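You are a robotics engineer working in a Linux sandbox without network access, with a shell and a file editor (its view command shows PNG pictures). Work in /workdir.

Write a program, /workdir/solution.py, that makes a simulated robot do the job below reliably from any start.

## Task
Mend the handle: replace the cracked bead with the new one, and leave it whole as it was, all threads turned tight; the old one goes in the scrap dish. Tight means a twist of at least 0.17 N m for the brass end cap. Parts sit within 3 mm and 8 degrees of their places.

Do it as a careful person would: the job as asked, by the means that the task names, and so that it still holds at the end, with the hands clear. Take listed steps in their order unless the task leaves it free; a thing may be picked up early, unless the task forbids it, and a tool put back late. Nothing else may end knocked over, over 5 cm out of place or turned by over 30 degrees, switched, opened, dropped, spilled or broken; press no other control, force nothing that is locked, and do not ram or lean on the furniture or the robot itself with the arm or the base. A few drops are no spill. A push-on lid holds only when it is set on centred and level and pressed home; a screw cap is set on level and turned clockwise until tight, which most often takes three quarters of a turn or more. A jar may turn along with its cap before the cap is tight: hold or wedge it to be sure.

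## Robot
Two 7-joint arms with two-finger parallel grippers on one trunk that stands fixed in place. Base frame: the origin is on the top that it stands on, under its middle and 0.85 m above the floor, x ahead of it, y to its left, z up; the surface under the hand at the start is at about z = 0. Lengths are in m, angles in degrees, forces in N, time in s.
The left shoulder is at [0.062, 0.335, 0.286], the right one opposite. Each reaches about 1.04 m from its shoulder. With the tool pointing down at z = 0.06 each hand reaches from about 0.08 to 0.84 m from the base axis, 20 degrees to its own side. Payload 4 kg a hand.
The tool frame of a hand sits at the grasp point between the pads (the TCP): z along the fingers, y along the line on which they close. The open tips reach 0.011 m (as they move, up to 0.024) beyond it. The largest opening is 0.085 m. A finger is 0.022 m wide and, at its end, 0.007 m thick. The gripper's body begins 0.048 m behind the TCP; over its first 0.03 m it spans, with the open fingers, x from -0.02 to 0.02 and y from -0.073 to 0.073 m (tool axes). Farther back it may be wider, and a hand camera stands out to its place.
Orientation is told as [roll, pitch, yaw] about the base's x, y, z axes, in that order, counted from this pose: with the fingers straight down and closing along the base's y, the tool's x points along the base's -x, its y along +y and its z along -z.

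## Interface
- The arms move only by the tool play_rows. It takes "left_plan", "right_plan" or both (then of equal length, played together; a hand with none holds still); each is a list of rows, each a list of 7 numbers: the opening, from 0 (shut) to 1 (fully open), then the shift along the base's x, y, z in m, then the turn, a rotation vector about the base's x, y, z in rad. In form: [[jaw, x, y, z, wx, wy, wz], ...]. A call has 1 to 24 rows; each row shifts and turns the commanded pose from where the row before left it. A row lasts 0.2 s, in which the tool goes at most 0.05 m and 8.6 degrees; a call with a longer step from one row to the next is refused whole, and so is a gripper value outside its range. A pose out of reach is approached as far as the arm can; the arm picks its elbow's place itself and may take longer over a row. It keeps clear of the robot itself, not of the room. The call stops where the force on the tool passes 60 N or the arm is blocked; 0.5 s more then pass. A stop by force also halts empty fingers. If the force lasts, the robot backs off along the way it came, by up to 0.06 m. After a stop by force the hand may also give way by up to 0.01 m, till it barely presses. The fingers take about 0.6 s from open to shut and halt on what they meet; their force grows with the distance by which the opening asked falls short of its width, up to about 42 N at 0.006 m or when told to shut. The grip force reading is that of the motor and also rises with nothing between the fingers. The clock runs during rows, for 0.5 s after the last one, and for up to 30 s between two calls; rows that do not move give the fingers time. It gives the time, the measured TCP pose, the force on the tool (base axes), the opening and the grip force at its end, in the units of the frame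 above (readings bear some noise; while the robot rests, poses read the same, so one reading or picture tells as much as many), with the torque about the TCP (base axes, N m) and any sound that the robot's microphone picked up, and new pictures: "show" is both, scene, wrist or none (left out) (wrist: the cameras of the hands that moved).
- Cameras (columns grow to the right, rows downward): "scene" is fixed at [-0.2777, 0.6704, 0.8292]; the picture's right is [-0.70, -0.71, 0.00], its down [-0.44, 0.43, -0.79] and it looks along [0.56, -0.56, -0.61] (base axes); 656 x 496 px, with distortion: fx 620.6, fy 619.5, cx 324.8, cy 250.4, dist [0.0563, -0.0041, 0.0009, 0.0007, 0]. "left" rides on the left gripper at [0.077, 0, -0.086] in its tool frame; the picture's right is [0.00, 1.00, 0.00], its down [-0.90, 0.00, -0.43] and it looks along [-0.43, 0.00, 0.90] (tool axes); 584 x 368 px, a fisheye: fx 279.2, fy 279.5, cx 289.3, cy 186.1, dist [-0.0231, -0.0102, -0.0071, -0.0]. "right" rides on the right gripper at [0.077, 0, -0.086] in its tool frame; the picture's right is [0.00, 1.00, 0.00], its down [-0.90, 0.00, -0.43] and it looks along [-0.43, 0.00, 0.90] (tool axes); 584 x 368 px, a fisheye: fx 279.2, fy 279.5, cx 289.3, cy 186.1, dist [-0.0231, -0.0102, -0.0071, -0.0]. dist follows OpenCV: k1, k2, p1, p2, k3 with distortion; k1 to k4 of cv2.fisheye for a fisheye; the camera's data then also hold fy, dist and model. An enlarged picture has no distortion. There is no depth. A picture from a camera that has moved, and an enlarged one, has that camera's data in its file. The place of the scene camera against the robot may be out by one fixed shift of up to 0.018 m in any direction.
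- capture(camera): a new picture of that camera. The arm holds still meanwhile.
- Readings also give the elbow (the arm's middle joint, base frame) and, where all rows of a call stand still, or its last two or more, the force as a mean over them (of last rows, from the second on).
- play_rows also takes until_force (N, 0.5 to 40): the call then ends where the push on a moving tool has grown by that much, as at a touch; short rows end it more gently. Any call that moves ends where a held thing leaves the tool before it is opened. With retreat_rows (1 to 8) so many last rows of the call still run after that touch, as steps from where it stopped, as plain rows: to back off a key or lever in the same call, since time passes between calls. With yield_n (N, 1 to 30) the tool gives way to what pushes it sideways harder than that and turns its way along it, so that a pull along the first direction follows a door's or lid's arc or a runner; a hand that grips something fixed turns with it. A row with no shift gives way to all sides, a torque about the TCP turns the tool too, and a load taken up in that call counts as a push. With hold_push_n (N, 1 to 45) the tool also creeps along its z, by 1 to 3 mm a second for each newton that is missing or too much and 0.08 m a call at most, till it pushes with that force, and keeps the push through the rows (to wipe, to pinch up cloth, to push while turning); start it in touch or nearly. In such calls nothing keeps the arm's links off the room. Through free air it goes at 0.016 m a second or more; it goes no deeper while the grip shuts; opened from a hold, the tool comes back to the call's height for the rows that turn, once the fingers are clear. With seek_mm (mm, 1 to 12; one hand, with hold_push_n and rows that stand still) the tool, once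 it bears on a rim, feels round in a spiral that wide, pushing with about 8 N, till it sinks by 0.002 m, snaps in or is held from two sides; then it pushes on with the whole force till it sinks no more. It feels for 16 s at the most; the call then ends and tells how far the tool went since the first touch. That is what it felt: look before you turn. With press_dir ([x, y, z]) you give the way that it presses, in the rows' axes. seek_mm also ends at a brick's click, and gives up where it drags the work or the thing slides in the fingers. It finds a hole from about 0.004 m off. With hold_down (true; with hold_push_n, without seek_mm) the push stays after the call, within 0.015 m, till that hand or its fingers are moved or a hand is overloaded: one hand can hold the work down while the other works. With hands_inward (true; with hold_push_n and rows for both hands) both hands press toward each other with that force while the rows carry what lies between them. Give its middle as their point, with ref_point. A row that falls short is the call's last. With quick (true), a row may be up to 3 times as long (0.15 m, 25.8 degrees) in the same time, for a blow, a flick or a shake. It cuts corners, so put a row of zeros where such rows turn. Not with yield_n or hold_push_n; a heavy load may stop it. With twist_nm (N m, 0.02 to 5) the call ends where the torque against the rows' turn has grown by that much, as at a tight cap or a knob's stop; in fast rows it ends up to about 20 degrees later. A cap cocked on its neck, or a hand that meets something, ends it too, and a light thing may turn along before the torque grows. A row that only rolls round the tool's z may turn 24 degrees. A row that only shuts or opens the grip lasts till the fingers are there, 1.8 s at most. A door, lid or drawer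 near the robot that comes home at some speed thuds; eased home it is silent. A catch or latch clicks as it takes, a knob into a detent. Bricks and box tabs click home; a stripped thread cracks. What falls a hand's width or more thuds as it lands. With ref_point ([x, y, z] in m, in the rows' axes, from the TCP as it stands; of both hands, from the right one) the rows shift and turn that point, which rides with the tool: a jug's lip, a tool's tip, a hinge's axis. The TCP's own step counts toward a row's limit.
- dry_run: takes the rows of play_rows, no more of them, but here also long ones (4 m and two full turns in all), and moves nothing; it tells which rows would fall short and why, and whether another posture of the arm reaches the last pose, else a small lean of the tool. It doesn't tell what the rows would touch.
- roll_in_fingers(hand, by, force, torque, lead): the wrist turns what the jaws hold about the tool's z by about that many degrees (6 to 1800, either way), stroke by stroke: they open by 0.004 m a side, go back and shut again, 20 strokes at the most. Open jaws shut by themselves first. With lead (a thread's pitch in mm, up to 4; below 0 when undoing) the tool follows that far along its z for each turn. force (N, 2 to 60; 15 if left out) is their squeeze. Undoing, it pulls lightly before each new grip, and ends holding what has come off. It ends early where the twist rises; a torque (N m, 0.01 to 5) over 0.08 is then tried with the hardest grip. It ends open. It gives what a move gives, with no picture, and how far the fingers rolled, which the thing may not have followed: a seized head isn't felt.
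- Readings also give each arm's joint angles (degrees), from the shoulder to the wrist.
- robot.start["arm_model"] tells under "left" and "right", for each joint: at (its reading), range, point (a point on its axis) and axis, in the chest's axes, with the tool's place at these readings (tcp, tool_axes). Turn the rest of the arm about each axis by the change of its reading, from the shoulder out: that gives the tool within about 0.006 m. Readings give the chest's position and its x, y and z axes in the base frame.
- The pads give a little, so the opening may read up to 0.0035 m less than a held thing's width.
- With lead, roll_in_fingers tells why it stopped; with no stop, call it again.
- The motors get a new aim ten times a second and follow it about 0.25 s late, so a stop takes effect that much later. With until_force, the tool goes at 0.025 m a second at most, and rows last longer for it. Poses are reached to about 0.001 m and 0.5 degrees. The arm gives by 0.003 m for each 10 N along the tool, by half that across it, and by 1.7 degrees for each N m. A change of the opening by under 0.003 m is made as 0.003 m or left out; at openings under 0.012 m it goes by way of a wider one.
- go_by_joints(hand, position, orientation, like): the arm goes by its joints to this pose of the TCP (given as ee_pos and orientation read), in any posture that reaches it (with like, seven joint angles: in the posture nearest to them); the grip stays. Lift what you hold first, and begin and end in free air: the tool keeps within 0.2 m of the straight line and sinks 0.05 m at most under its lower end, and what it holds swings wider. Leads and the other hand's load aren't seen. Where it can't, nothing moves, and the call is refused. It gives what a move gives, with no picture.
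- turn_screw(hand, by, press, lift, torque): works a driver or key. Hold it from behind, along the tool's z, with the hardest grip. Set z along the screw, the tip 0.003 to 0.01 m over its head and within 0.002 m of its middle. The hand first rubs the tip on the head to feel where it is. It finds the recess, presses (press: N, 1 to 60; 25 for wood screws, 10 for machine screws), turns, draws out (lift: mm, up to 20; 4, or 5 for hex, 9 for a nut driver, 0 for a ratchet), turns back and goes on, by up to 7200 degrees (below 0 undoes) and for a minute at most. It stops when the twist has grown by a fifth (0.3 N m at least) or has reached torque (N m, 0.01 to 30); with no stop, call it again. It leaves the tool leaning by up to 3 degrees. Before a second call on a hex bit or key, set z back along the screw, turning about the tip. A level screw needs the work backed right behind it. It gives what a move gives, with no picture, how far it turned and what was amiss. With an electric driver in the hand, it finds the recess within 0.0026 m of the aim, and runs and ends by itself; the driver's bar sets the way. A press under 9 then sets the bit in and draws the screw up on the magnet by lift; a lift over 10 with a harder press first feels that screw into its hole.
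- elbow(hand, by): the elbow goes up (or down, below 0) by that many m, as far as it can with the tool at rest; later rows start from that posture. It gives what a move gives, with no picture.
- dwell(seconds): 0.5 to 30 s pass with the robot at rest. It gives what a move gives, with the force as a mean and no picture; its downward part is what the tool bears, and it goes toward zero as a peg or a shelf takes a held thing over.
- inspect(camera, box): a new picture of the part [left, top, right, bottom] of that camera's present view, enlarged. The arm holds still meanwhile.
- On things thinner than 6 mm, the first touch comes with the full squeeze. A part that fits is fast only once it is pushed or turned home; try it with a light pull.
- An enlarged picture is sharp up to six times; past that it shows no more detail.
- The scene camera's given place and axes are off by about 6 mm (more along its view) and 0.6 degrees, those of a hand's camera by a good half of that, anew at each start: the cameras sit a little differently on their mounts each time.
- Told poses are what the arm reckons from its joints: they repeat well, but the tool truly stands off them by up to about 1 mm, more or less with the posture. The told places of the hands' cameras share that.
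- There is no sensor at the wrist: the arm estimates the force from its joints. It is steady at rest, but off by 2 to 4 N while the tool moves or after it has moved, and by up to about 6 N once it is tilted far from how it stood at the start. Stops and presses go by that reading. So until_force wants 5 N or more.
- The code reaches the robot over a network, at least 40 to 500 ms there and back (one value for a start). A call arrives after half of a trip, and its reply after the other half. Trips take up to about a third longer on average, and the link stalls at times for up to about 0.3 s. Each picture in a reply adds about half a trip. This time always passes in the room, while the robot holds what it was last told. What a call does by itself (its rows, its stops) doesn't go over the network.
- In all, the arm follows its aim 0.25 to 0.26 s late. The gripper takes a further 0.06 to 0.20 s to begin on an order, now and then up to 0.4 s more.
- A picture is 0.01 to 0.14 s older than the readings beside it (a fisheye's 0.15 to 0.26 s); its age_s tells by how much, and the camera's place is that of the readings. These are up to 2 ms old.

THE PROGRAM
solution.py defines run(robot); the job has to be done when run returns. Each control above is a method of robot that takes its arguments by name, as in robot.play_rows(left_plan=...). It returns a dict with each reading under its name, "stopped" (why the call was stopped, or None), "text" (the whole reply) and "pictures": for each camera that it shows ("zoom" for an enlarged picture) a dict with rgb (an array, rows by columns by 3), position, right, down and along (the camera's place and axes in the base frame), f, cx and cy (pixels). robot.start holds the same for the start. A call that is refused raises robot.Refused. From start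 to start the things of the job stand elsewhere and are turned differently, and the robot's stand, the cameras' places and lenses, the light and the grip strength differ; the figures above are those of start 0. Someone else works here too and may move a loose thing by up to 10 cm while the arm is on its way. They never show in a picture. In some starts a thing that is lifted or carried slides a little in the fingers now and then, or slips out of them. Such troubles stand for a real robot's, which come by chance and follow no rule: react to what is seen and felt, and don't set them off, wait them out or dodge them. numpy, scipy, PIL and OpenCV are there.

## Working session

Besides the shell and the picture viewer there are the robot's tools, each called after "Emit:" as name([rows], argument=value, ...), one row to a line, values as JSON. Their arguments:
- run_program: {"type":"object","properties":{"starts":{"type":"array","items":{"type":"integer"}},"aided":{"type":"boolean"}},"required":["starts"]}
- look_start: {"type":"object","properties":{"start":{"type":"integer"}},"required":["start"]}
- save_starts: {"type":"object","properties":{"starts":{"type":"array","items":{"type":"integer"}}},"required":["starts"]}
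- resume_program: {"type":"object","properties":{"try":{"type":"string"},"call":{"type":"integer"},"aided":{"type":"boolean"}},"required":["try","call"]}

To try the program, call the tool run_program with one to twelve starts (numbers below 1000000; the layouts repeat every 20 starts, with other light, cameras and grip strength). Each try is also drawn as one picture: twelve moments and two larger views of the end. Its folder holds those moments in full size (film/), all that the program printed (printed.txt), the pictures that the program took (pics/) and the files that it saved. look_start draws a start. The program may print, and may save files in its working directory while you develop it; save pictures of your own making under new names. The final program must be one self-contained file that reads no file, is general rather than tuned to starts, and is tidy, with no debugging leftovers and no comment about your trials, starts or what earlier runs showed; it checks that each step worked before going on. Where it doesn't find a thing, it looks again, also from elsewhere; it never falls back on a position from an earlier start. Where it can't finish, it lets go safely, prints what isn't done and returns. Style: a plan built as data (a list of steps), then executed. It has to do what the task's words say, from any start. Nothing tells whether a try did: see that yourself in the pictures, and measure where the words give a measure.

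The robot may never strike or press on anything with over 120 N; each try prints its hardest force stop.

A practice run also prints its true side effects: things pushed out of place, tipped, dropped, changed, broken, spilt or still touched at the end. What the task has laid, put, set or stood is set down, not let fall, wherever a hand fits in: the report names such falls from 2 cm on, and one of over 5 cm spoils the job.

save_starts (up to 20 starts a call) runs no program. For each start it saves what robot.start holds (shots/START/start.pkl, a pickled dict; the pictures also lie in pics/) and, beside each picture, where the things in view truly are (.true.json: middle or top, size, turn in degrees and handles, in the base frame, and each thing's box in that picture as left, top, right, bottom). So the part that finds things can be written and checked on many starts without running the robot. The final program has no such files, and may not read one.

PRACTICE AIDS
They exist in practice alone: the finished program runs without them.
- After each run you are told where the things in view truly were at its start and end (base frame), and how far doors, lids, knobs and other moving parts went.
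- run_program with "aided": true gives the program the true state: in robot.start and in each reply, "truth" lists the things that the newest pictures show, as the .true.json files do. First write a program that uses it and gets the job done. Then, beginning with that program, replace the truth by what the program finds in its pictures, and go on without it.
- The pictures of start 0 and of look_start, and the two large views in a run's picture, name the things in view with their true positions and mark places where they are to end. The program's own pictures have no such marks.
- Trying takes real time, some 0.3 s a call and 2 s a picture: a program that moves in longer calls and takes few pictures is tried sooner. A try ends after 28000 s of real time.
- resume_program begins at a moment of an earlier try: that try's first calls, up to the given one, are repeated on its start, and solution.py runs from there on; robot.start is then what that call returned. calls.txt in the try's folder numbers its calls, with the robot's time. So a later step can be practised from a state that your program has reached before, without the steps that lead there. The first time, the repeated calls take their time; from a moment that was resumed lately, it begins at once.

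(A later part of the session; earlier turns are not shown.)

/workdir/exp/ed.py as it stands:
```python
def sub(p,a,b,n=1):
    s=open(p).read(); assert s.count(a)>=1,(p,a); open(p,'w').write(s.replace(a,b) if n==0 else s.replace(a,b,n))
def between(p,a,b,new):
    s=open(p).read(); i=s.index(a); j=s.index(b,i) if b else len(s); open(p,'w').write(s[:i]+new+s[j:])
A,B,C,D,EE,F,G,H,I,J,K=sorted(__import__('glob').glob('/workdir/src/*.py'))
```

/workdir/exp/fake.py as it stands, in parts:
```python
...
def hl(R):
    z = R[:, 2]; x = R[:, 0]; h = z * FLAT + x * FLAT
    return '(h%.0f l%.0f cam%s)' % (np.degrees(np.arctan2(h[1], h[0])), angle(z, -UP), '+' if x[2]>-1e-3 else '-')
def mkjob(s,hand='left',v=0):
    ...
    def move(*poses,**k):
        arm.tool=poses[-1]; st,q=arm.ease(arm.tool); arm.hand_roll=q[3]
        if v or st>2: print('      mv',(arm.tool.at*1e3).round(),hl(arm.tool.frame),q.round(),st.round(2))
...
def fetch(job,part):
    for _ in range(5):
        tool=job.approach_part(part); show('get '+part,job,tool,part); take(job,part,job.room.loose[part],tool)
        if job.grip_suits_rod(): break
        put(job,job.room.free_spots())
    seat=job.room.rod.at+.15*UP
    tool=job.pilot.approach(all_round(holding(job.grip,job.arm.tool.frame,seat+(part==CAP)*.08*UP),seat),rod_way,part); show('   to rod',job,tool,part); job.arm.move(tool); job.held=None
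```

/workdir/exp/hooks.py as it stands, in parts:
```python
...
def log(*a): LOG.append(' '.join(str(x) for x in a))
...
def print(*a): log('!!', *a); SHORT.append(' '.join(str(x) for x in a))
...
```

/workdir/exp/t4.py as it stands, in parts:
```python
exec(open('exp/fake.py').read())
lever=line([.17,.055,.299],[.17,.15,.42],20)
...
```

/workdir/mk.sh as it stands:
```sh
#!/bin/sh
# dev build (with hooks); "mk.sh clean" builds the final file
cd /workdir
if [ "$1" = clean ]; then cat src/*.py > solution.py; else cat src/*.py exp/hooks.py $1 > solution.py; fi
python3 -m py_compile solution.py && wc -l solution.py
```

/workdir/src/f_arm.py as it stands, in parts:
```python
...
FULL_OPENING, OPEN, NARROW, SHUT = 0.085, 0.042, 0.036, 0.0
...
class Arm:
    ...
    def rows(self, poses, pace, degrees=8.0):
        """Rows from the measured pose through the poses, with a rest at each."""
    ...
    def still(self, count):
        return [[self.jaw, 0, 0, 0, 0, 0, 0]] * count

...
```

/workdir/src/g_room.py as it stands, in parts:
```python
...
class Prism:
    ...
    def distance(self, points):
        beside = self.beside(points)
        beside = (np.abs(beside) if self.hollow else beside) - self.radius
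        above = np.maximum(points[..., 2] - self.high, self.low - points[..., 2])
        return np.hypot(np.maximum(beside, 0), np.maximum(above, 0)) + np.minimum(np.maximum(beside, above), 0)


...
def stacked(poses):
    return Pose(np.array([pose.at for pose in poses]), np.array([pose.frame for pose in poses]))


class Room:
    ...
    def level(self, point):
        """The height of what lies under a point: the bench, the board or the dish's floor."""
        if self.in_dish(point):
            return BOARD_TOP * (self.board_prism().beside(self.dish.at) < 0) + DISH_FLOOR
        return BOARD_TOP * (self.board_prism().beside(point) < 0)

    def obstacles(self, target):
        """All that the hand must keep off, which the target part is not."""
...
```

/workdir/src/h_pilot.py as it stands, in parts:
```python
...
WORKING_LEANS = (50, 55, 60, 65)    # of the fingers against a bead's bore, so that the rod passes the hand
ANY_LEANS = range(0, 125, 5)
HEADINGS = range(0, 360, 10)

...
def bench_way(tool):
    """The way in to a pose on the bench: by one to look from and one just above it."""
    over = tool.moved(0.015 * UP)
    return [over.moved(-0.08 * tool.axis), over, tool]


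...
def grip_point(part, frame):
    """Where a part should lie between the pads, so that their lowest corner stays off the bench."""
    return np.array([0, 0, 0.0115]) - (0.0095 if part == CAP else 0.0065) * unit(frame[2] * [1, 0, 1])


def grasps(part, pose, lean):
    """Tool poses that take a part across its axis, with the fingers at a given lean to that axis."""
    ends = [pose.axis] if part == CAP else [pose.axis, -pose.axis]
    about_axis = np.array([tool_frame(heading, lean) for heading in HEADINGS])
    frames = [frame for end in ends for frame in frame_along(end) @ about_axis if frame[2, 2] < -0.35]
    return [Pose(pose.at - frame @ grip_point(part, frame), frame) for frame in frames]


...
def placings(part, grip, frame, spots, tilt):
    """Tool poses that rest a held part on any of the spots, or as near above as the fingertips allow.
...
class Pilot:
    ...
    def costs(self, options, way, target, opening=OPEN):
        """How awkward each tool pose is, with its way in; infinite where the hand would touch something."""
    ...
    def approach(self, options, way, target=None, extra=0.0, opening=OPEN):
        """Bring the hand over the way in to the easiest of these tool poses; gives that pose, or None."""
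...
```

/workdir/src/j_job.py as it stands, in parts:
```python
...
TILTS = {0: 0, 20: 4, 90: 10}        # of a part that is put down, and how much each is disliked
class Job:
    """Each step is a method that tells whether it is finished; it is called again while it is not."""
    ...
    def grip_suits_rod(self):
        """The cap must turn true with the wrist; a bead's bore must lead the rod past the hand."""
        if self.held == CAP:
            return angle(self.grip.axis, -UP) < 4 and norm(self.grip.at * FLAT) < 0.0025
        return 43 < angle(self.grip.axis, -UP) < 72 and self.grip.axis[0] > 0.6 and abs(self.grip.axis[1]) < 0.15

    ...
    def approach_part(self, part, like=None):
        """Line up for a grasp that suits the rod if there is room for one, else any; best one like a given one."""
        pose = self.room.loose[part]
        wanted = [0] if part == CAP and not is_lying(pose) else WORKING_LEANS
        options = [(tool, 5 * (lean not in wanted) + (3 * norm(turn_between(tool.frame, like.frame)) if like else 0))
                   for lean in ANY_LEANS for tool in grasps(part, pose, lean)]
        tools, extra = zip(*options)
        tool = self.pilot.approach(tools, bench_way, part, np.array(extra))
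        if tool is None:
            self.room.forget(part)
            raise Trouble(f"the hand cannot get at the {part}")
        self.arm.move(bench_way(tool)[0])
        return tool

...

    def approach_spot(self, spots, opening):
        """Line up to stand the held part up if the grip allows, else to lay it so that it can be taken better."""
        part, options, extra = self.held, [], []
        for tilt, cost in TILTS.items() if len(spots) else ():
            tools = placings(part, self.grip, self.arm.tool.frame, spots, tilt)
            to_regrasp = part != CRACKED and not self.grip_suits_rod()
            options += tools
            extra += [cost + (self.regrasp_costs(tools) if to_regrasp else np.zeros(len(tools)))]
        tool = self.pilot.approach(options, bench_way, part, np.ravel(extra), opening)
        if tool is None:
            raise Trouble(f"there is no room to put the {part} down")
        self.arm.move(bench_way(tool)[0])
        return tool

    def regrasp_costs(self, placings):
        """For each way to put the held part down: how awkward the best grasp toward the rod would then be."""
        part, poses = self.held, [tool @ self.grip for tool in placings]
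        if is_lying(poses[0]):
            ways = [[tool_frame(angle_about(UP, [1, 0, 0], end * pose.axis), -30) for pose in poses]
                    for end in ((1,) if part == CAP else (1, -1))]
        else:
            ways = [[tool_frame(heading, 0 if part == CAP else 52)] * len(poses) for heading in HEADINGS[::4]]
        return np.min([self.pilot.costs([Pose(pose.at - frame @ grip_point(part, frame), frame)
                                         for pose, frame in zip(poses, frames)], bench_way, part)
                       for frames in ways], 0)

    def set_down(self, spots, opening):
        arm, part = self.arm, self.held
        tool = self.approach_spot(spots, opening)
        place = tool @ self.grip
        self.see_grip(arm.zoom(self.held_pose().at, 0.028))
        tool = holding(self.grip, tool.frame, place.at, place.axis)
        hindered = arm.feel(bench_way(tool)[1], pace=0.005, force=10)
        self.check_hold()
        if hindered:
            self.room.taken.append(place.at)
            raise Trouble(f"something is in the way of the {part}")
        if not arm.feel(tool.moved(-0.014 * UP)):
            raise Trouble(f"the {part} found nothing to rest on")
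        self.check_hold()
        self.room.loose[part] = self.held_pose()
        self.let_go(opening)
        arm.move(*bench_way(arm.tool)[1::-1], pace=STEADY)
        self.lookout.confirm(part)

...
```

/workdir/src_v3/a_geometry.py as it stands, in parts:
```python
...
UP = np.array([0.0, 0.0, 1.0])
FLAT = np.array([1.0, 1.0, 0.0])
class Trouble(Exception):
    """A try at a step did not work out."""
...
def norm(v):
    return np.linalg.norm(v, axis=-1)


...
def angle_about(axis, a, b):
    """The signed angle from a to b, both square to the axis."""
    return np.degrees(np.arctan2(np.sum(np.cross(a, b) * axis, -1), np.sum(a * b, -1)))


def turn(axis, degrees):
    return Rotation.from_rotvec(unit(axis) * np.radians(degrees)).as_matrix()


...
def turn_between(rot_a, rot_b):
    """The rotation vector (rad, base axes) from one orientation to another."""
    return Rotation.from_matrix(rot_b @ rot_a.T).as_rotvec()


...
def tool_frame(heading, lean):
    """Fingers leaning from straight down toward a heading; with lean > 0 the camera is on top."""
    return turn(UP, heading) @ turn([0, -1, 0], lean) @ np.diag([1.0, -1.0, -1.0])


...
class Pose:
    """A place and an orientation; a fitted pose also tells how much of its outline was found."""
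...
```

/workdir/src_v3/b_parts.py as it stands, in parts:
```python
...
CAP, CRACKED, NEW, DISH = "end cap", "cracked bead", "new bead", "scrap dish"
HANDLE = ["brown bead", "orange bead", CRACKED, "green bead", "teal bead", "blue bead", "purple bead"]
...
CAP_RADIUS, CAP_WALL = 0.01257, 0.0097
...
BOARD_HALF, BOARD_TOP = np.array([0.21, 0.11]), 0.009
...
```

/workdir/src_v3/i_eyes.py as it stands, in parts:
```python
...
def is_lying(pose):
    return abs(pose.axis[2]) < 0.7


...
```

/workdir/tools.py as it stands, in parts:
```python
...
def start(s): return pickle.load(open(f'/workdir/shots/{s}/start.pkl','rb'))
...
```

```bash
cd /workdir && cat > exp/t5.py <<'E'
exec(open('exp/fake.py').read())
rng=np.random.default_rng(1)
def show(tag,job,tool,target=None,op=OPEN):
    T=stacked([tool]); OUT.append('%s %s %s c%.1f'%(tag.replace(CAP,'').replace('  ',''),np.int32(tool.at*1e3),hl(tool.frame),job.pilot.costs([tool],bench_way,target,op)[0]))
_put=put
def put(job,spots):
    _put(job,spots); p=job.room.loose[CAP]
    if not is_lying(p): job.room.loose[CAP]=Pose(p.at*FLAT+(BOARD_TOP+CAP_WALL/2)*UP,np.eye(3))
    else: job.room.loose[CAP]=Pose(p.at,turn(np.cross(UP,p.axis),23)@p.frame)
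for s in (5,7,18):
  for k in range(5):
    job=mkjob(s); room=job.room; room.loose={}; OUT=[]; room.threaded=HANDLE[:]; t0=time.time()
    while True:
        at=room.rod.at+np.append(rng.uniform(-.2,.2,2),0); at[2]=room.level(at)+CAP_RADIUS
        if min(p.distance(at) for p in room.obstacles(None) if p.high>.015)>.025: break
    tilt=(113,95)[k%3==2]; yaw=rng.uniform(0,360)
    room.loose[CAP]=Pose(at,turn(UP,yaw)@turn([0,1,0],tilt))
    try: fetch(job,CAP)
    except Exception as e: OUT.append(repr(e))
    print(s,np.int32(at*1e3),int(yaw),tilt,'%.0fs'%(time.time()-t0),' | '.join(OUT))
E
python3 - < exp/t5.py 2>&1 | grep -v ' mv ' | sed 's/np.float64//g; s/[()]//g; s/  */ /g'
```

```text
5 [212 180 21] 51 113 60s get [217 175 41] h61 l18 cam+ c1.3 | puttilt90 [ 130 -162 40] h12 l25 cam+ c0.3 | get [ 137 -162 42] h13 l8 cam+ c0.2 | puttilt90 [ 129 -183 40] h-3 l30 cam+ c0.6 | get [ 137 -183 42] h-4 l7 cam+ c0.1 | puttilt90 [ 129 -183 40] h-5 l30 cam+ c0.6 | get [ 137 -183 42] h-5 l7 cam+ c0.1 | puttilt90 [ 129 -182 40] h-7 l30 cam+ c0.6 | get [ 137 -183 42] h-7 l7 cam+ c0.2 | puttilt90 [ 129 -139 40] h11 l30 cam+ c0.6 | to rod [217 16 220] h-119 l120 cam+ cinf
5 [387 -75 12] 152 113 23s get [383 -77 32] h142 l16 cam- c0.3 | puttilt90 [ 144 -160 41] h-178 l10 cam+ c0.2 | get [ 130 -157 38] h-73 l49 cam- c3.5 | puttilt20 [ 133 -156 31] h-167 l45 cam+ c1.3 | get [ 115 -160 34] h150 l0 cam+ c0.9 | to rod [208 0 250] h170 l0 cam+ c1.0
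5 [339 -36 12] 197 95 12s get [334 -41 31] h166 l32 cam- c0.3 | puttilt20 [ 156 -135 31] h-172 l45 cam+ c1.3 | get [ 138 -137 34] h150 l0 cam+ c0.9 | to rod [208 0 250] h170 l0 cam+ c1.0
5 [ 19 101 12] 193 113 37s get [ 14 102 32] h-156 l24 cam- c5.1 | puttilt90 [141 -89 41] h-141 l0 cam+ c0.1 | get [141 -94 42] h-145 l9 cam+ c0.1 | puttilt90 [ 147 -136 40] h-171 l25 cam+ c0.3 | get [ 130 -134 38] h-70 l50 cam- c3.8 | puttilt20 [ 133 -137 31] h-177 l45 cam+ c1.3 | get [ 115 -137 34] h150 l0 cam+ c0.9 | to rod [208 0 250] h170 l0 cam+ c1.0
5 [139 115 21] 109 113 26s get [136 112 42] h105 l13 cam+ c2.8 | puttilt90 [ 148 -184 39] h177 l30 cam+ c0.4 | get [ 130 -180 38] h-75 l49 cam- c3.4 | puttilt20 [ 154 -176 31] h-154 l45 cam+ c1.3 | get [ 138 -183 34] h150 l0 cam+ c0.9 | to rod [208 0 250] h170 l0 cam+ c1.0
7 [112 150 21] 100 113 26s get [105 147 40] h90 l24 cam- c4.8 | puttilt90 [ 147 -134 40] h175 l25 cam+ c0.3 | get [ 130 -130 38] h-75 l49 cam- c3.3 | puttilt20 [ 156 -132 31] h-177 l45 cam+ c1.4 | get [ 138 -133 34] h150 l0 cam+ c0.9 | to rod [208 50 250] h170 l0 cam+ c0.2
7 [202 242 21] 346 113 13s get [209 238 38] h111 l48 cam- c0.9 | puttilt20 [133 -67 31] h171 l45 cam+ c1.4 | get [115 -64 34] h170 l0 cam+ c1.0 | to rod [208 50 250] h-170 l0 cam+ c0.1
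7 [297 66 21] 99 95 39s get [305 66 41] h114 l20 cam+ c3.4 | puttilt90 [136 -88 42] h20 l10 cam+ c0.3 | get [138 -90 42] h22 l10 cam+ c0.2 | puttilt90 [ 129 -131 40] h-12 l30 cam+ c0.6 | get [ 147 -134 38] h-135 l48 cam- c3.8 | puttilt20 [ 156 -133 31] h-177 l45 cam+ c1.4 | get [ 138 -133 34] h150 l0 cam+ c0.9 | to rod [208 50 250] h170 l0 cam+ c0.2
7 [ 72 237 12] 185 113 13s get [ 64 231 28] h89 l51 cam- c8.3 | puttilt20 [156 -85 31] h-172 l45 cam+ c1.3 | get [138 -87 34] h160 l0 cam+ c0.9 | to rod [208 50 250] h180 l0 cam+ c0.1
7 [54 99 12] 279 113 39s get [60 97 32] h-102 l24 cam- c1.2 | puttilt90 [143 -87 41] h-177 l5 cam+ c0.2 | get [140 -90 41] h-179 l10 cam+ c0.2 | puttilt90 [ 148 -134 40] h175 l30 cam+ c0.4 | get [ 130 -130 38] h-75 l49 cam- c3.3 | puttilt20 [ 156 -133 31] h-177 l45 cam+ c1.4 | get [ 138 -133 34] h150 l0 cam+ c0.9 | to rod [208 50 250] h170 l0 cam+ c0.2
18 [695 408 12] 14 113 25s get [694 403 32] h19 l16 cam+ c0.7 | puttilt90 [462 325 39] h70 l30 cam+ c3.4 | get [469 341 38] h-141 l48 cam- c3.7 | puttilt20 [540 327 31] h-108 l45 cam+ c3.3 | get [535 310 34] h-140 l0 cam+ c2.9 | to rod [650 242 250] h-140 l0 cam+ c1.7
18 [474 298 21] 306 113 25s get [476 301 42] h-56 l11 cam+ c1.5 | puttilt90 [468 320 40] h-103 l30 cam+ c1.0 | get [462 303 38] h20 l48 cam- c4.9 | puttilt20 [474 326 31] h-118 l45 cam+ c2.8 | get [466 310 34] h-140 l0 cam+ c3.2 | to rod [650 242 250] h-120 l0 cam+ c1.6
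18 [687 146 21] 302 95 26s get [686 146 42] h-58 l5 cam+ c3.0 | puttilt90 [581 331 42] h102 l10 cam+ c2.2 | get [580 342 38] h-135 l48 cam- c4.6 | puttilt20 [518 327 31] h-113 l45 cam+ c3.1 | get [512 310 34] h-140 l0 cam+ c3.1 | to rod [650 242 250] h-120 l0 cam+ c1.6
18 [751 101 12] 295 113 24s get [747 101 33] h-62 l12 cam+ c4.4 | puttilt90 [469 319 40] h-115 l30 cam+ c1.0 | get [465 301 38] h140 l49 cam- c5.0 | puttilt20 [539 328 31] h-105 l45 cam+ c3.4 | get [535 310 34] h-130 l0 cam+ c2.8 | to rod [650 242 250] h-130 l0 cam+ c1.6
18 [723 356 12] 68 113 25s get [720 356 33] h66 l10 cam+ c0.7 | puttilt90 [484 302 40] h60 l30 cam+ c3.4 | get [493 318 38] h-120 l48 cam- c3.0 | puttilt20 [474 326 31] h-120 l45 cam+ c2.9 | get [466 310 34] h-140 l0 cam+ c3.2 | to rod [650 242 250] h-120 l0 cam+ c1.6
```

```bash
cd /workdir && python3 - <<'E'
exec(open('exp/ed.py').read())
between(J,"    def approach_spot(","    def set_down(",'''    def approach_spot(self, spots, opening):
        """Line up to stand the held part up if the grip allows, else to lay it so that it can be taken better."""
        part, options, extra = self.held, [], []
        for tilt, dislike in TILTS.items() if len(spots) else ():
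            tools = placings(part, self.grip, self.arm.tool.frame, spots, tilt)
            settled = part == CRACKED or self.grip_suits_rod()
            regrasp = 0 if settled else self.regrasp_costs(tools if tilt == 90 else tools[:len(spots)])
            options += tools
            extra += [dislike + np.resize(regrasp, len(tools))]
        tool = self.pilot.approach(options, bench_way, part, np.ravel(extra), opening)
        if tool is None:
            raise Trouble(f"there is no room to put the {part} down")
        self.arm.move(bench_way(tool)[0])
        return tool

    def regrasp_costs(self, placings):
        """For each way to put the held part down: how awkward the best grasp toward the rod would then be."""
        part, poses = self.held, [tool @ self.grip for tool in placings]
        if is_lying(poses[0]):
            slants = ((0, -48), (180, 55)) if part == CAP else ((0, -30), (180, -30))
            ways = [[tool_frame(angle_about(UP, [1, 0, 0], pose.axis) + swing, lean) for pose in poses]
                    for swing, lean in slants]
        else:
            ways = [[tool_frame(heading, 0 if part == CAP else 52)] * len(poses) for heading in HEADINGS[::4]]
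        return np.min([self.pilot.costs([Pose(pose.at - frame @ grip_point(part, frame), frame)
                                         for pose, frame in zip(poses, frames)], bench_way, part)
                       for frames in ways], 0)

''')
sub(J,'''        options = [(tool, 5 * (lean not in wanted) + (3 * norm(turn_between(tool.frame, like.frame)) if like else 0))
                   for lean in ANY_LEANS for tool in grasps(part, pose, lean)]
''','''        leans = range(-120 if part == CAP else 0, 125, 5)
        options = [(tool, 7 * (abs(lean) not in wanted) + (3 * norm(turn_between(tool.frame, like.frame)) if like else 0))
                   for lean in leans for tool in grasps(part, pose, lean)]
''')
sub(H,"ANY_LEANS = range(0, 125, 5)\n","")
sub('exp/fake.py',"h = z * FLAT + x * FLAT","h = z * FLAT + x * FLAT * (1 if x[2]>-1e-3 else -1)")
E
python3 - < exp/t5.py 2>&1 | grep -v ' mv ' | sed 's/np.float64//g; s/[()]//g; s/  */ /g; s/ | get [^|]*l0 cam+ c[0-9.]* | to rod.*/ OK/'
```

```text
5 [212 180 21] 51 113 5s get [220 184 38] h-132 l49 cam+ c7.2 | puttilt20 [ 132 -177 31] h-158 l45 cam- c1.5 OK
5 [387 -75 12] 152 113 8s get [383 -77 32] h-18 l16 cam- c0.3 | puttilt90 [ 133 -138 41] h2 l10 cam+ c0.2 | get [ 147 -137 38] h-178 l48 cam+ c0.7 | puttilt20 [ 132 -177 31] h-157 l45 cam- c1.5 OK
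5 [339 -36 12] 197 95 5s get [334 -41 31] h21 l32 cam- c0.3 | puttilt20 [ 156 -135 31] h-172 l45 cam+ c1.3 OK
5 [ 19 101 12] 193 113 5s get [ 9 104 29] h8 l50 cam- c10.2 | puttilt20 [ 133 -135 31] h-171 l45 cam+ c1.3 OK
5 [139 115 21] 109 113 9s get [136 112 42] h105 l13 cam+ c2.8 | puttilt90 [ 106 -137 39] h-3 l30 cam+ c1.1 | get [ 124 -138 38] h177 l48 cam- c1.8 | puttilt20 [ 132 -133 31] h-164 l45 cam+ c1.3 OK
7 [112 150 21] 100 113 9s get [105 147 40] h-47 l24 cam- c4.8 | puttilt90 [ 130 -113 40] h15 l25 cam+ c0.4 | get [ 147 -110 38] h-167 l48 cam+ c0.5 | puttilt20 [ 132 -127 31] h-159 l45 cam- c1.5 OK
7 [202 242 21] 346 113 4s get [209 238 38] h165 l48 cam+ c1.5 | puttilt20 [ 133 -107 31] h-169 l45 cam- c3.3 OK
7 [297 66 21] 99 95 8s get [305 66 41] h114 l20 cam- c3.3 | puttilt90 [ 136 -111 42] h20 l10 cam- c0.2 | get [ 147 -110 38] h-163 l49 cam+ c0.5 | puttilt20 [ 133 -137 31] h168 l45 cam- c2.2 OK
7 [ 72 237 12] 185 113 4s get [ 64 231 28] h12 l51 cam- c8.3 | puttilt20 [156 -85 31] h-172 l45 cam+ c1.3 OK
7 [54 99 12] 279 113 7s get [60 97 32] h113 l24 cam- c1.2 | puttilt90 [111 -88 41] h3 l5 cam+ c0.2 | get [124 -87 38] h-177 l48 cam- c1.6 | puttilt20 [ 133 -109 31] h-175 l45 cam+ c1.3 OK
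18 [695 408 12] 14 113 8s get [694 403 32] h19 l16 cam+ c0.7 | puttilt90 [485 302 39] h70 l30 cam+ c3.5 | get [492 318 38] h-111 l48 cam- c2.4 | puttilt20 [540 327 31] h-108 l45 cam+ c3.3 OK
18 [474 298 21] 306 113 4s get [474 288 37] h120 l52 cam+ c8.3 | puttilt20 [472 327 31] h-113 l45 cam- c2.8 OK
18 [687 146 21] 302 95 8s get [686 146 42] h-58 l5 cam+ c3.0 | puttilt90 [490 336 42] h-118 l10 cam+ c0.9 | get [485 326 38] h62 l48 cam- c4.7 | puttilt20 [474 326 31] h-118 l45 cam+ c2.7 OK
18 [751 101 12] 295 113 8s get [747 101 33] h-62 l12 cam- c4.5 | puttilt90 [462 302 40] h65 l30 cam- c3.1 | get [469 318 38] h-115 l48 cam- c2.2 | puttilt20 [473 327 31] h-115 l45 cam+ c2.7 OK
18 [723 356 12] 68 113 8s get [720 356 33] h66 l10 cam+ c0.7 | puttilt90 [461 302 40] h60 l30 cam+ c3.4 | get [470 318 38] h-120 l48 cam- c2.4 | puttilt20 [474 326 31] h-120 l45 cam+ c2.9 OK
```

```bash
cd /workdir && cat > exp/dropcap.py <<'E'

# ======== dev: deliberate drop of the cap
_play = Arm.play; _init = Job.__init__
def init(self, robot): _init(self, robot); STATE['job'] = self
Job.__init__ = init
def play(self, rows, **options):
    if 'rng' not in STATE:
        STATE['rng'] = np.random.default_rng(int(abs(self.robot.start['left_ee_pos'][0]) * 1e4)); STATE['carry'] = 0
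    if self.jaw == 0 and self.opening > .02 and STATE['job'].held == CAP and len(rows) > 6 and not options and not STATE['carry'] and rows[0][3] < -.02 and self.tool.at[2] > .29:
        STATE['carry'] += 1
        k = int(STATE['rng'].integers(1, 5))
        stopped = _play(self, rows[:k], **options)
        if stopped: return stopped
        log('!! DROP at', self.tool.at * 1e3)
        _play(self, [[.45, *r[1:]] for r in rows[k:k + 1]] + [[.45, 0, 0, 0, 0, 0, 0]] * 2)
        _play(self, self.still(1))
        return 'the held thing left the tool (hook)' if self.opening < .015 else _play(self, rows[k + 1:], **options)
    return _play(self, rows, **options)
Arm.play = play
E
./mk.sh exp/dropcap.py
```

```text
1555 solution.py
```

Emit:
run_program(starts=[38,25,20,21,23,34], aided=true)

```text
start 38: the program ran to its end; ended at 885 s after 479 calls; force stops 0; side effects: none; picture: runs/017_start38/film.png
truly, at the start (base frame, m): brown bead middle [0.65, 0.242, 0.081], turned -180.0 degrees; orange bead middle [0.65, 0.242, 0.102], turned 180.0 degrees; new bead middle [0.69, 0.427, 0.011], turned 27.0 degrees; green bead middle [0.65, 0.242, 0.144], turned -180.0 degrees; teal bead middle [0.65, 0.242, 0.165], turned -180.0 degrees; blue bead middle [0.65, 0.242, 0.186], turned -180.0 degrees; purple bead middle [0.65, 0.242, 0.207], turned -180.0 degrees; brass end cap middle [0.65, 0.242, 0.235], turned -180.0 degrees; cracked bead middle [0.65, 0.242, 0.123], turned 180.0 degrees; scrap dish top [0.51, 0.212, 0.013], turned 180.0 degrees; eyelet press lever middle [0.17, 0.055, 0.299], turned to -0.0 degrees (shut 0.0, open 50.0); eyelet press ram middle [0.17, 0.03, 0.109], slid to -0.0 (shut 0.0, open 0.022); label printer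 print button middle [0.345, -0.19, 0.07], slid to -0.0 (shut 0.0, open 0.002); label printer power switch middle [0.44, -0.19, 0.073], turned to -7.0 degrees (shut -7.0, open 7.0)
truly, at the end (base frame, m): brown bead middle [0.65, 0.242, 0.081], turned -180.0 degrees; orange bead middle [0.65, 0.242, 0.102], turned -180.0 degrees; new bead middle [0.65, 0.242, 0.123], turned -17.0 degrees; green bead middle [0.65, 0.242, 0.144], turned -170.0 degrees; teal bead middle [0.65, 0.242, 0.165], turned 180.0 degrees; blue bead middle [0.65, 0.242, 0.186], turned 179.0 degrees; purple bead middle [0.65, 0.242, 0.207], turned 179.0 degrees; brass end cap middle [0.65, 0.242, 0.235], turned 2.0 degrees; cracked bead middle [0.512, 0.218, 0.024], turned 150.0 degrees; scrap dish top [0.51, 0.212, 0.013], turned 180.0 degrees; handle vice middle [0.65, 0.238, 0.119], turned -180.0 degrees; scrap dish middle [0.51, 0.212, 0.019], turned 180.0 degrees; mending board middle [0.65, 0.242, 0.005], turned 180.0 degrees; label printer plug middle [0.23, -0.399, 0.12], turned -180.0 degrees; label printer lid middle [0.39, -0.266, 0.095], turned to -0.0 degrees (shut 0.0, open 100.0)
truly, parts that move: eyelet press lever turns from 0 (shut) to 50 (open) degrees: -0 at the start, -0 to -0 on the way, -0 at the end; eyelet press ram slides from 0 (shut) to 22 (open) mm: -0 at the start, -0 to -0 on the way, -0 at the end; label printer print button slides from 0 (shut) to 2 (open) mm: -0 at the start, -0 to -0 on the way, -0 at the end; label printer power switch turns from -7 (shut) to 7 (open) degrees: -7 at the start, -7 to -7 on the way, -7 at the end; label printer lid turns from 0 (shut) to 100 (open) degrees: -0 at the start, -0 to -0 on the way, -0 at the end; parcel scale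 tare button slides from 0 (shut) to 2 (open) mm: -0 at the start, -0 to -0 on the way, -0 at the end
put the end cap on the rod: stopped in row 6 (left hand): the held thing left the tool; th
put the end cap on the rod: the end cap is not where it was thought to be
The handle is mended.
calls 479 real 2163

start 25: the program ran to its end; ended at 746 s after 424 calls; force stops 0; side effects: none; picture: runs/017_start25/film.png
truly, at the start (base frame, m): brown bead middle [0.208, 0.0, 0.081], turned -90.0 degrees; orange bead middle [0.208, 0.0, 0.102], turned -90.0 degrees; new bead middle [0.15, 0.207, 0.02], turned 68.0 degrees; green bead middle [0.208, 0.0, 0.144], turned -90.0 degrees; teal bead middle [0.208, 0.0, 0.165], turned -90.0 degrees; blue bead middle [0.208, 0.0, 0.186], turned -90.0 degrees; purple bead middle [0.208, 0.0, 0.207], turned -90.0 degrees; brass end cap middle [0.208, 0.0, 0.235], turned -90.0 degrees; cracked bead middle [0.208, 0.0, 0.123], turned -90.0 degrees; scrap dish top [0.238, -0.14, 0.013], turned -90.0 degrees; scrap dish middle [0.238, -0.14, 0.019], turned -90.0 degrees; eyelet press lever middle [0.395, -0.48, 0.299], turned to -0.0 degrees (shut 0.0, open 50.0); handle vice middle [0.212, 0.0, 0.119], turned -90.0 degrees; mending board middle [0.208, 0.0, 0.005], turned -90.0 degrees; label printer power switch middle [0.64, -0.21, 0.073], turned to -7.0 degrees (shut -7.0, open 7.0); parcel scale tare button middle [0.614, -0.095, 0.019], slid to -0.0 (shut 0.0, open 0.002)
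truly, at the end (base frame, m): brown bead middle [0.208, 0.0, 0.081], turned -90.0 degrees; orange bead middle [0.208, 0.0, 0.102], turned -90.0 degrees; new bead middle [0.208, 0.0, 0.123], turned 78.0 degrees; green bead middle [0.207, 0.0, 0.144], turned -90.0 degrees; teal bead middle [0.208, 0.0, 0.165], turned -79.0 degrees; blue bead middle [0.208, 0.0, 0.186], turned 45.0 degrees; purple bead middle [0.208, 0.0, 0.207], turned -100.0 degrees; brass end cap middle [0.208, 0.0, 0.235], turned -91.0 degrees; cracked bead middle [0.233, -0.143, 0.024], turned -70.0 degrees; scrap dish top [0.238, -0.14, 0.013], turned -90.0 degrees; eyelet press lever middle [0.395, -0.48, 0.299], turned to -0.0 degrees (shut 0.0, open 50.0); handle vice middle [0.212, 0.0, 0.119], turned -90.0 degrees; mending board middle [0.208, 0.0, 0.005], turned -90.0 degrees; scrap dish middle [0.238, -0.14, 0.019], turned -90.0 degrees; eyelet press ram middle [0.42, -0.48, 0.109], slid to -0.0 (shut 0.0, open 0.022)
truly, parts that move: eyelet press lever turns from 0 (shut) to 50 (open) degrees: -0 at the start, -0 to -0 on the way, -0 at the end; label printer power switch turns from -7 (shut) to 7 (open) degrees: -7 at the start, -7 to -7 on the way, -7 at the end; parcel scale tare button slides from 0 (shut) to 2 (open) mm: -0 at the start, -0 to -0 on the way, -0 at the end; eyelet press ram slides from 0 (shut) to 22 (open) mm: -0 at the start, -0 to -0 on the way, -0 at the end
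put the end cap aside: the held thing left the tool (hook)
put the blue bead on the rod: the blue bead has moved
The handle is mended.
calls 424 real 1908

start 20: the program ran to its end; ended at 714 s after 403 calls; force stops 0; side effects: none; picture: runs/017_start20/film.png
truly, at the start (base frame, m): brown bead middle [0.208, 0.0, 0.081], turned -90.0 degrees; orange bead middle [0.208, 0.0, 0.102], turned -90.0 degrees; new bead middle [0.044, 0.123, 0.011], turned -138.0 degrees; green bead middle [0.208, 0.0, 0.144], turned -90.0 degrees; teal bead middle [0.208, 0.0, 0.165], turned -90.0 degrees; blue bead middle [0.208, 0.0, 0.186], turned -90.0 degrees; purple bead middle [0.208, 0.0, 0.207], turned -90.0 degrees; brass end cap middle [0.208, 0.0, 0.235], turned -90.0 degrees; cracked bead middle [0.208, 0.0, 0.123], turned -90.0 degrees; scrap dish top [0.238, -0.14, 0.013], turned -90.0 degrees; eyelet press lever middle [0.395, -0.48, 0.299], turned to -0.0 degrees (shut 0.0, open 50.0); handle vice middle [0.212, 0.0, 0.119], turned -90.0 degrees; mending board middle [0.208, 0.0, 0.005], turned -90.0 degrees; scrap dish middle [0.238, -0.14, 0.019], turned -90.0 degrees
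truly, at the end (base frame, m): brown bead middle [0.208, 0.0, 0.081], turned -90.0 degrees; orange bead middle [0.208, 0.0, 0.102], turned -90.0 degrees; new bead middle [0.207, 0.0, 0.123], turned -138.0 degrees; green bead middle [0.208, 0.0, 0.144], turned -90.0 degrees; teal bead middle [0.208, 0.0, 0.165], turned 40.0 degrees; blue bead middle [0.208, 0.0, 0.186], turned -99.0 degrees; purple bead middle [0.208, 0.0, 0.207], turned -88.0 degrees; brass end cap middle [0.208, 0.0, 0.235], turned -88.0 degrees; cracked bead middle [0.231, -0.141, 0.024], turned -80.0 degrees; scrap dish top [0.238, -0.14, 0.013], turned -90.0 degrees; eyelet press lever middle [0.395, -0.48, 0.299], turned to -0.0 degrees (shut 0.0, open 50.0); handle vice middle [0.212, 0.0, 0.119], turned -90.0 degrees; mending board middle [0.208, 0.0, 0.005], turned -90.0 degrees; scrap dish middle [0.238, -0.14, 0.019], turned -90.0 degrees; eyelet press ram middle [0.42, -0.48, 0.109], slid to -0.0 (shut 0.0, open 0.022)
truly, parts that move: eyelet press lever turns from 0 (shut) to 50 (open) degrees: -0 at the start, -0 to -0 on the way, -0 at the end; eyelet press ram slides from 0 (shut) to 22 (open) mm: -0 at the start, -0 to -0 on the way, -0 at the end; work table second drawer slides from 0 (shut) to 296 (open) mm: 0 at the start, 0 to 0 on the way, 0 at the end; parcel scale tare button slides from 0 (shut) to 2 (open) mm: -0 at the start, -0 to -0 on the way, -0 at the end; work table third drawer slides from 0 (shut) to 296 (open) mm: 0 at the start, 0 to 0 on the way, 0 at the end; label printer power switch turns from -7 (shut) to 7 (open) degrees: -7 at the start, -7 to -7 on the way, -7 at the end
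put the end cap aside: the held thing left the tool (hook)
The handle is mended.
calls 403 real 1858

start 21: the program ran to its end; ended at 724 s after 408 calls; force stops 0; side effects: none; picture: runs/017_start21/film.png
truly, at the start (base frame, m): brown bead middle [0.208, 0.0, 0.081], turned -90.0 degrees; orange bead middle [0.208, 0.0, 0.102], turned -90.0 degrees; new bead middle [0.11, 0.203, 0.02], turned 17.0 degrees; green bead middle [0.208, 0.0, 0.144], turned -90.0 degrees; teal bead middle [0.208, 0.0, 0.165], turned -90.0 degrees; blue bead middle [0.208, 0.0, 0.186], turned -90.0 degrees; purple bead middle [0.208, 0.0, 0.207], turned -90.0 degrees; brass end cap middle [0.208, 0.0, 0.235], turned -90.0 degrees; cracked bead middle [0.208, 0.0, 0.123], turned -90.0 degrees; scrap dish top [0.238, -0.14, 0.013], turned -90.0 degrees; eyelet press lever middle [0.395, -0.48, 0.299], turned to -0.0 degrees (shut 0.0, open 50.0); label printer power switch middle [0.64, -0.21, 0.073], turned to -7.0 degrees (shut -7.0, open 7.0); eyelet press ram middle [0.42, -0.48, 0.109], slid to -0.0 (shut 0.0, open 0.022); label printer print button middle [0.64, -0.305, 0.07], slid to -0.0 (shut 0.0, open 0.002); scrap dish middle [0.238, -0.14, 0.019], turned -90.0 degrees; label printer lid middle [0.717, -0.26, 0.095], turned to -0.0 degrees (shut 0.0, open 100.0)
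truly, at the end (base frame, m): brown bead middle [0.208, 0.0, 0.081], turned -90.0 degrees; orange bead middle [0.208, 0.0, 0.102], turned -90.0 degrees; new bead middle [0.208, 0.0, 0.123], turned 47.0 degrees; green bead middle [0.208, 0.0, 0.144], turned -91.0 degrees; teal bead middle [0.208, 0.0, 0.165], turned 50.0 degrees; blue bead middle [0.208, 0.001, 0.186], turned -51.0 degrees; purple bead middle [0.208, 0.0, 0.207], turned -90.0 degrees; brass end cap middle [0.208, 0.0, 0.235], turned -89.0 degrees; cracked bead middle [0.231, -0.141, 0.024], turned -81.0 degrees; scrap dish top [0.238, -0.14, 0.013], turned -90.0 degrees; eyelet press lever middle [0.395, -0.48, 0.299], turned to -0.0 degrees (shut 0.0, open 50.0); handle vice middle [0.212, 0.0, 0.119], turned -90.0 degrees; mending board middle [0.208, 0.0, 0.005], turned -90.0 degrees; scrap dish middle [0.238, -0.14, 0.019], turned -90.0 degrees; eyelet press ram middle [0.42, -0.48, 0.109], slid to -0.0 (shut 0.0, open 0.022)
truly, parts that move: eyelet press lever turns from 0 (shut) to 50 (open) degrees: -0 at the start, -0 to -0 on the way, -0 at the end; label printer power switch turns from -7 (shut) to 7 (open) degrees: -7 at the start, -7 to -7 on the way, -7 at the end; eyelet press ram slides from 0 (shut) to 22 (open) mm: -0 at the start, -0 to -0 on the way, -0 at the end; label printer print button slides from 0 (shut) to 2 (open) mm: -0 at the start, -0 to -0 on the way, -0 at the end; label printer lid turns from 0 (shut) to 100 (open) degrees: -0 at the start, -0 to -0 on the way, -0 at the end; parcel scale tare button slides from 0 (shut) to 2 (open) mm: -0 at the start, -0 to -0 on the way, -0 at the end; work table second drawer slides from 0 (shut) to 296 (open) mm: 0 at the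 start, 0 to 0 on the way, 0 at the end
put the end cap aside: the held thing left the tool (hook)
The handle is mended.
calls 408 real 1827

start 23: the program ran to its end; ended at 739 s after 408 calls; force stops 0; side effects: none; picture: runs/017_start23/film.png
truly, at the start (base frame, m): brown bead middle [0.208, 0.0, 0.081], turned -90.0 degrees; orange bead middle [0.208, 0.0, 0.102], turned -90.0 degrees; new bead middle [0.137, 0.18, 0.02], turned 176.0 degrees; green bead middle [0.208, 0.0, 0.144], turned -90.0 degrees; teal bead middle [0.208, 0.0, 0.165], turned -90.0 degrees; blue bead middle [0.208, 0.0, 0.186], turned -90.0 degrees; purple bead middle [0.208, 0.0, 0.207], turned -90.0 degrees; brass end cap middle [0.208, 0.0, 0.235], turned -90.0 degrees; cracked bead middle [0.208, 0.0, 0.123], turned -90.0 degrees; scrap dish top [0.238, -0.14, 0.013], turned -90.0 degrees; eyelet press lever middle [0.395, -0.48, 0.299], turned to -0.0 degrees (shut 0.0, open 50.0); label printer power switch middle [0.64, -0.21, 0.073], turned to -7.0 degrees (shut -7.0, open 7.0); label printer print button middle [0.64, -0.305, 0.07], slid to -0.0 (shut 0.0, open 0.002); parcel scale tare button middle [0.614, -0.095, 0.019], slid to -0.0 (shut 0.0, open 0.002); scrap dish middle [0.238, -0.14, 0.019], turned -90.0 degrees; label printer lid middle [0.717, -0.26, 0.095], turned to -0.0 degrees (shut 0.0, open 100.0)
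truly, at the end (base frame, m): brown bead middle [0.208, 0.0, 0.081], turned -90.0 degrees; orange bead middle [0.208, 0.0, 0.102], turned -90.0 degrees; new bead middle [0.208, 0.0, 0.123], turned -164.0 degrees; green bead middle [0.208, 0.0, 0.144], turned -91.0 degrees; teal bead middle [0.208, 0.0, 0.165], turned -90.0 degrees; blue bead middle [0.208, 0.0, 0.186], turned 50.0 degrees; purple bead middle [0.208, 0.0, 0.207], turned -91.0 degrees; brass end cap middle [0.208, 0.0, 0.235], turned -90.0 degrees; cracked bead middle [0.24, -0.149, 0.024], turned -80.0 degrees; scrap dish top [0.238, -0.14, 0.013], turned -90.0 degrees; eyelet press lever middle [0.395, -0.48, 0.299], turned to -0.0 degrees (shut 0.0, open 50.0); handle vice middle [0.212, 0.0, 0.119], turned -90.0 degrees; mending board middle [0.208, 0.0, 0.005], turned -90.0 degrees; scrap dish middle [0.238, -0.14, 0.019], turned -90.0 degrees; eyelet press ram middle [0.42, -0.48, 0.109], slid to -0.0 (shut 0.0, open 0.022)
truly, parts that move: eyelet press lever turns from 0 (shut) to 50 (open) degrees: -0 at the start, -0 to -0 on the way, -0 at the end; label printer power switch turns from -7 (shut) to 7 (open) degrees: -7 at the start, -7 to -7 on the way, -7 at the end; label printer print button slides from 0 (shut) to 2 (open) mm: -0 at the start, -0 to -0 on the way, -0 at the end; parcel scale tare button slides from 0 (shut) to 2 (open) mm: -0 at the start, -0 to -0 on the way, -0 at the end; label printer lid turns from 0 (shut) to 100 (open) degrees: -0 at the start, -0 to -0 on the way, -0 at the end; eyelet press ram slides from 0 (shut) to 22 (open) mm: -0 at the start, -0 to -0 on the way, -0 at the end; work table second drawer slides from 0 (shut) to 296 (open) mm: 0 at the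 start, 0 to 0 on the way, 0 at the end; work table third drawer slides from 0 (shut) to 296 (open) mm: 0 at the start, 0 to 0 on the way, 0 at the end
put the end cap aside: the held thing left the tool (hook)
The handle is mended.
calls 408 real 1882

start 34: the program ran to its end; ended at 809 s after 415 calls; force stops 0; side effects: none; picture: runs/017_start34/film.png
truly, at the start (base frame, m): brown bead middle [0.208, 0.05, 0.081], turned -90.0 degrees; orange bead middle [0.208, 0.05, 0.102], turned -90.0 degrees; new bead middle [0.102, 0.123, 0.02], turned 12.0 degrees; green bead middle [0.208, 0.05, 0.144], turned -90.0 degrees; teal bead middle [0.208, 0.05, 0.165], turned -90.0 degrees; blue bead middle [0.208, 0.05, 0.186], turned -90.0 degrees; purple bead middle [0.208, 0.05, 0.207], turned -90.0 degrees; brass end cap middle [0.208, 0.05, 0.235], turned -90.0 degrees; cracked bead middle [0.208, 0.05, 0.123], turned -90.0 degrees; scrap dish top [0.238, -0.09, 0.013], turned -90.0 degrees; eyelet press lever middle [0.395, -0.43, 0.299], turned to -0.0 degrees (shut 0.0, open 50.0); scrap dish middle [0.238, -0.09, 0.019], turned -90.0 degrees; handle vice middle [0.212, 0.05, 0.119], turned -90.0 degrees; label printer power switch middle [0.64, -0.16, 0.073], turned to -7.0 degrees (shut -7.0, open 7.0); mending board middle [0.208, 0.05, 0.005], turned -90.0 degrees; bag handle leaflet middle [0.695, 0.33, 0.133], turned -88.0 degrees
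truly, at the end (base frame, m): brown bead middle [0.208, 0.05, 0.081], turned -90.0 degrees; orange bead middle [0.208, 0.05, 0.102], turned -90.0 degrees; new bead middle [0.208, 0.05, 0.123], turned -8.0 degrees; green bead middle [0.208, 0.05, 0.144], turned -90.0 degrees; teal bead middle [0.208, 0.05, 0.165], turned -83.0 degrees; blue bead middle [0.208, 0.05, 0.186], turned -90.0 degrees; purple bead middle [0.208, 0.05, 0.207], turned -76.0 degrees; brass end cap middle [0.208, 0.05, 0.235], turned -87.0 degrees; cracked bead middle [0.24, -0.094, 0.024], turned 60.0 degrees; scrap dish top [0.238, -0.09, 0.013], turned -90.0 degrees; eyelet press lever middle [0.395, -0.43, 0.299], turned to -0.0 degrees (shut 0.0, open 50.0); handle vice middle [0.212, 0.05, 0.119], turned -90.0 degrees; mending board middle [0.208, 0.05, 0.005], turned -90.0 degrees; scrap dish middle [0.238, -0.09, 0.019], turned -90.0 degrees; eyelet press ram middle [0.42, -0.43, 0.109], slid to -0.0 (shut 0.0, open 0.022)
truly, parts that move: eyelet press lever turns from 0 (shut) to 50 (open) degrees: -0 at the start, -0 to -0 on the way, -0 at the end; label printer power switch turns from -7 (shut) to 7 (open) degrees: -7 at the start, -7 to -7 on the way, -7 at the end; eyelet press ram slides from 0 (shut) to 22 (open) mm: -0 at the start, -0 to -0 on the way, -0 at the end; parcel scale tare button slides from 0 (shut) to 2 (open) mm: -0 at the start, -0 to -0 on the way, -0 at the end; work table second drawer slides from 0 (shut) to 296 (open) mm: 0 at the start, 0 to 0 on the way, 0 at the end; work table third drawer slides from 0 (shut) to 296 (open) mm: 0 at the start, 0 to 0 on the way, 0 at the end
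put the end cap aside: the held thing left the tool (hook)
The handle is mended.
calls 415 real 1993
```

```bash
cd /workdir; for s in 38 25 20 21 23 34; do echo "--- $s"; grep -n '!!' runs/017_start$s/log.txt | cut -c1-130; grep -c ' elbow ' runs/017_start$s/log.txt; grep 'torque' runs/017_start$s/log.txt | sed 's/.*fingers rolled/rolled/' | cut -c1-110 | tail -2; grep -c 'seek_mm' runs/017_start$s/log.txt; grep -i 'leant\|hardest' runs/017_start$s/log.txt | head -2 | cut -c1-250; done
```

```text
--- 38
60:!! DROP at [650.2 337.9 265.7]
63:!! put the end cap aside: the held thing left the tool (hook)
372:!! put the end cap on the rod: stopped in row 6 (left hand): the held thing left the tool; the commanded pose is now the measu
418:!! put the end cap on the rod: the end cap is not where it was thought to be
497:!! The handle is mended.
6
rolled: 641.0 | strokes: 6 | stopped: the twist at the wrist rose to the torque asked for
rolled: 1.0 | strokes: 2 | stopped: the twist at the wrist rose to the torque asked for
0
--- 25
56:!! DROP at [119.2 -91.  266. ]
59:!! put the end cap aside: the held thing left the tool (hook)
304:!! put the blue bead on the rod: the blue bead has moved
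429:!! The handle is mended.
3
rolled: 459.0 | strokes: 5 | stopped: the twist at the wrist rose to the torque asked for
rolled: 1.0 | strokes: 2 | stopped: the twist at the wrist rose to the torque asked for
1
--- 20
49:!! DROP at [113.6 -71.9 232. ]
52:!! put the end cap aside: the held thing left the tool (hook)
406:!! The handle is mended.
4
rolled: 443.0 | strokes: 5 | stopped: the twist at the wrist rose to the torque asked for
rolled: 2.0 | strokes: 2 | stopped: the twist at the wrist rose to the torque asked for
1
--- 21
60:!! DROP at [ 134.9 -115.5  231.6]
63:!! put the end cap aside: the held thing left the tool (hook)
414:!! The handle is mended.
4
rolled: 469.0 | strokes: 5 | stopped: the twist at the wrist rose to the torque asked for
rolled: 2.0 | strokes: 2 | stopped: the twist at the wrist rose to the torque asked for
0
--- 23
56:!! DROP at [ 139.8 -115.9  197.4]
59:!! put the end cap aside: the held thing left the tool (hook)
412:!! The handle is mended.
5
rolled: 468.0 | strokes: 5 | stopped: the twist at the wrist rose to the torque asked for
rolled: 2.0 | strokes: 2 | stopped: the twist at the wrist rose to the torque asked for
0
--- 34
54:!! DROP at [113.1 -87.9 293.6]
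57:!! put the end cap aside: the held thing left the tool (hook)
416:!! The handle is mended.
8
rolled: 486.0 | strokes: 5 | stopped: the twist at the wrist rose to the torque asked for
rolled: 18.0 | strokes: 2 | stopped: the twist at the wrist rose to the torque asked for
1
```

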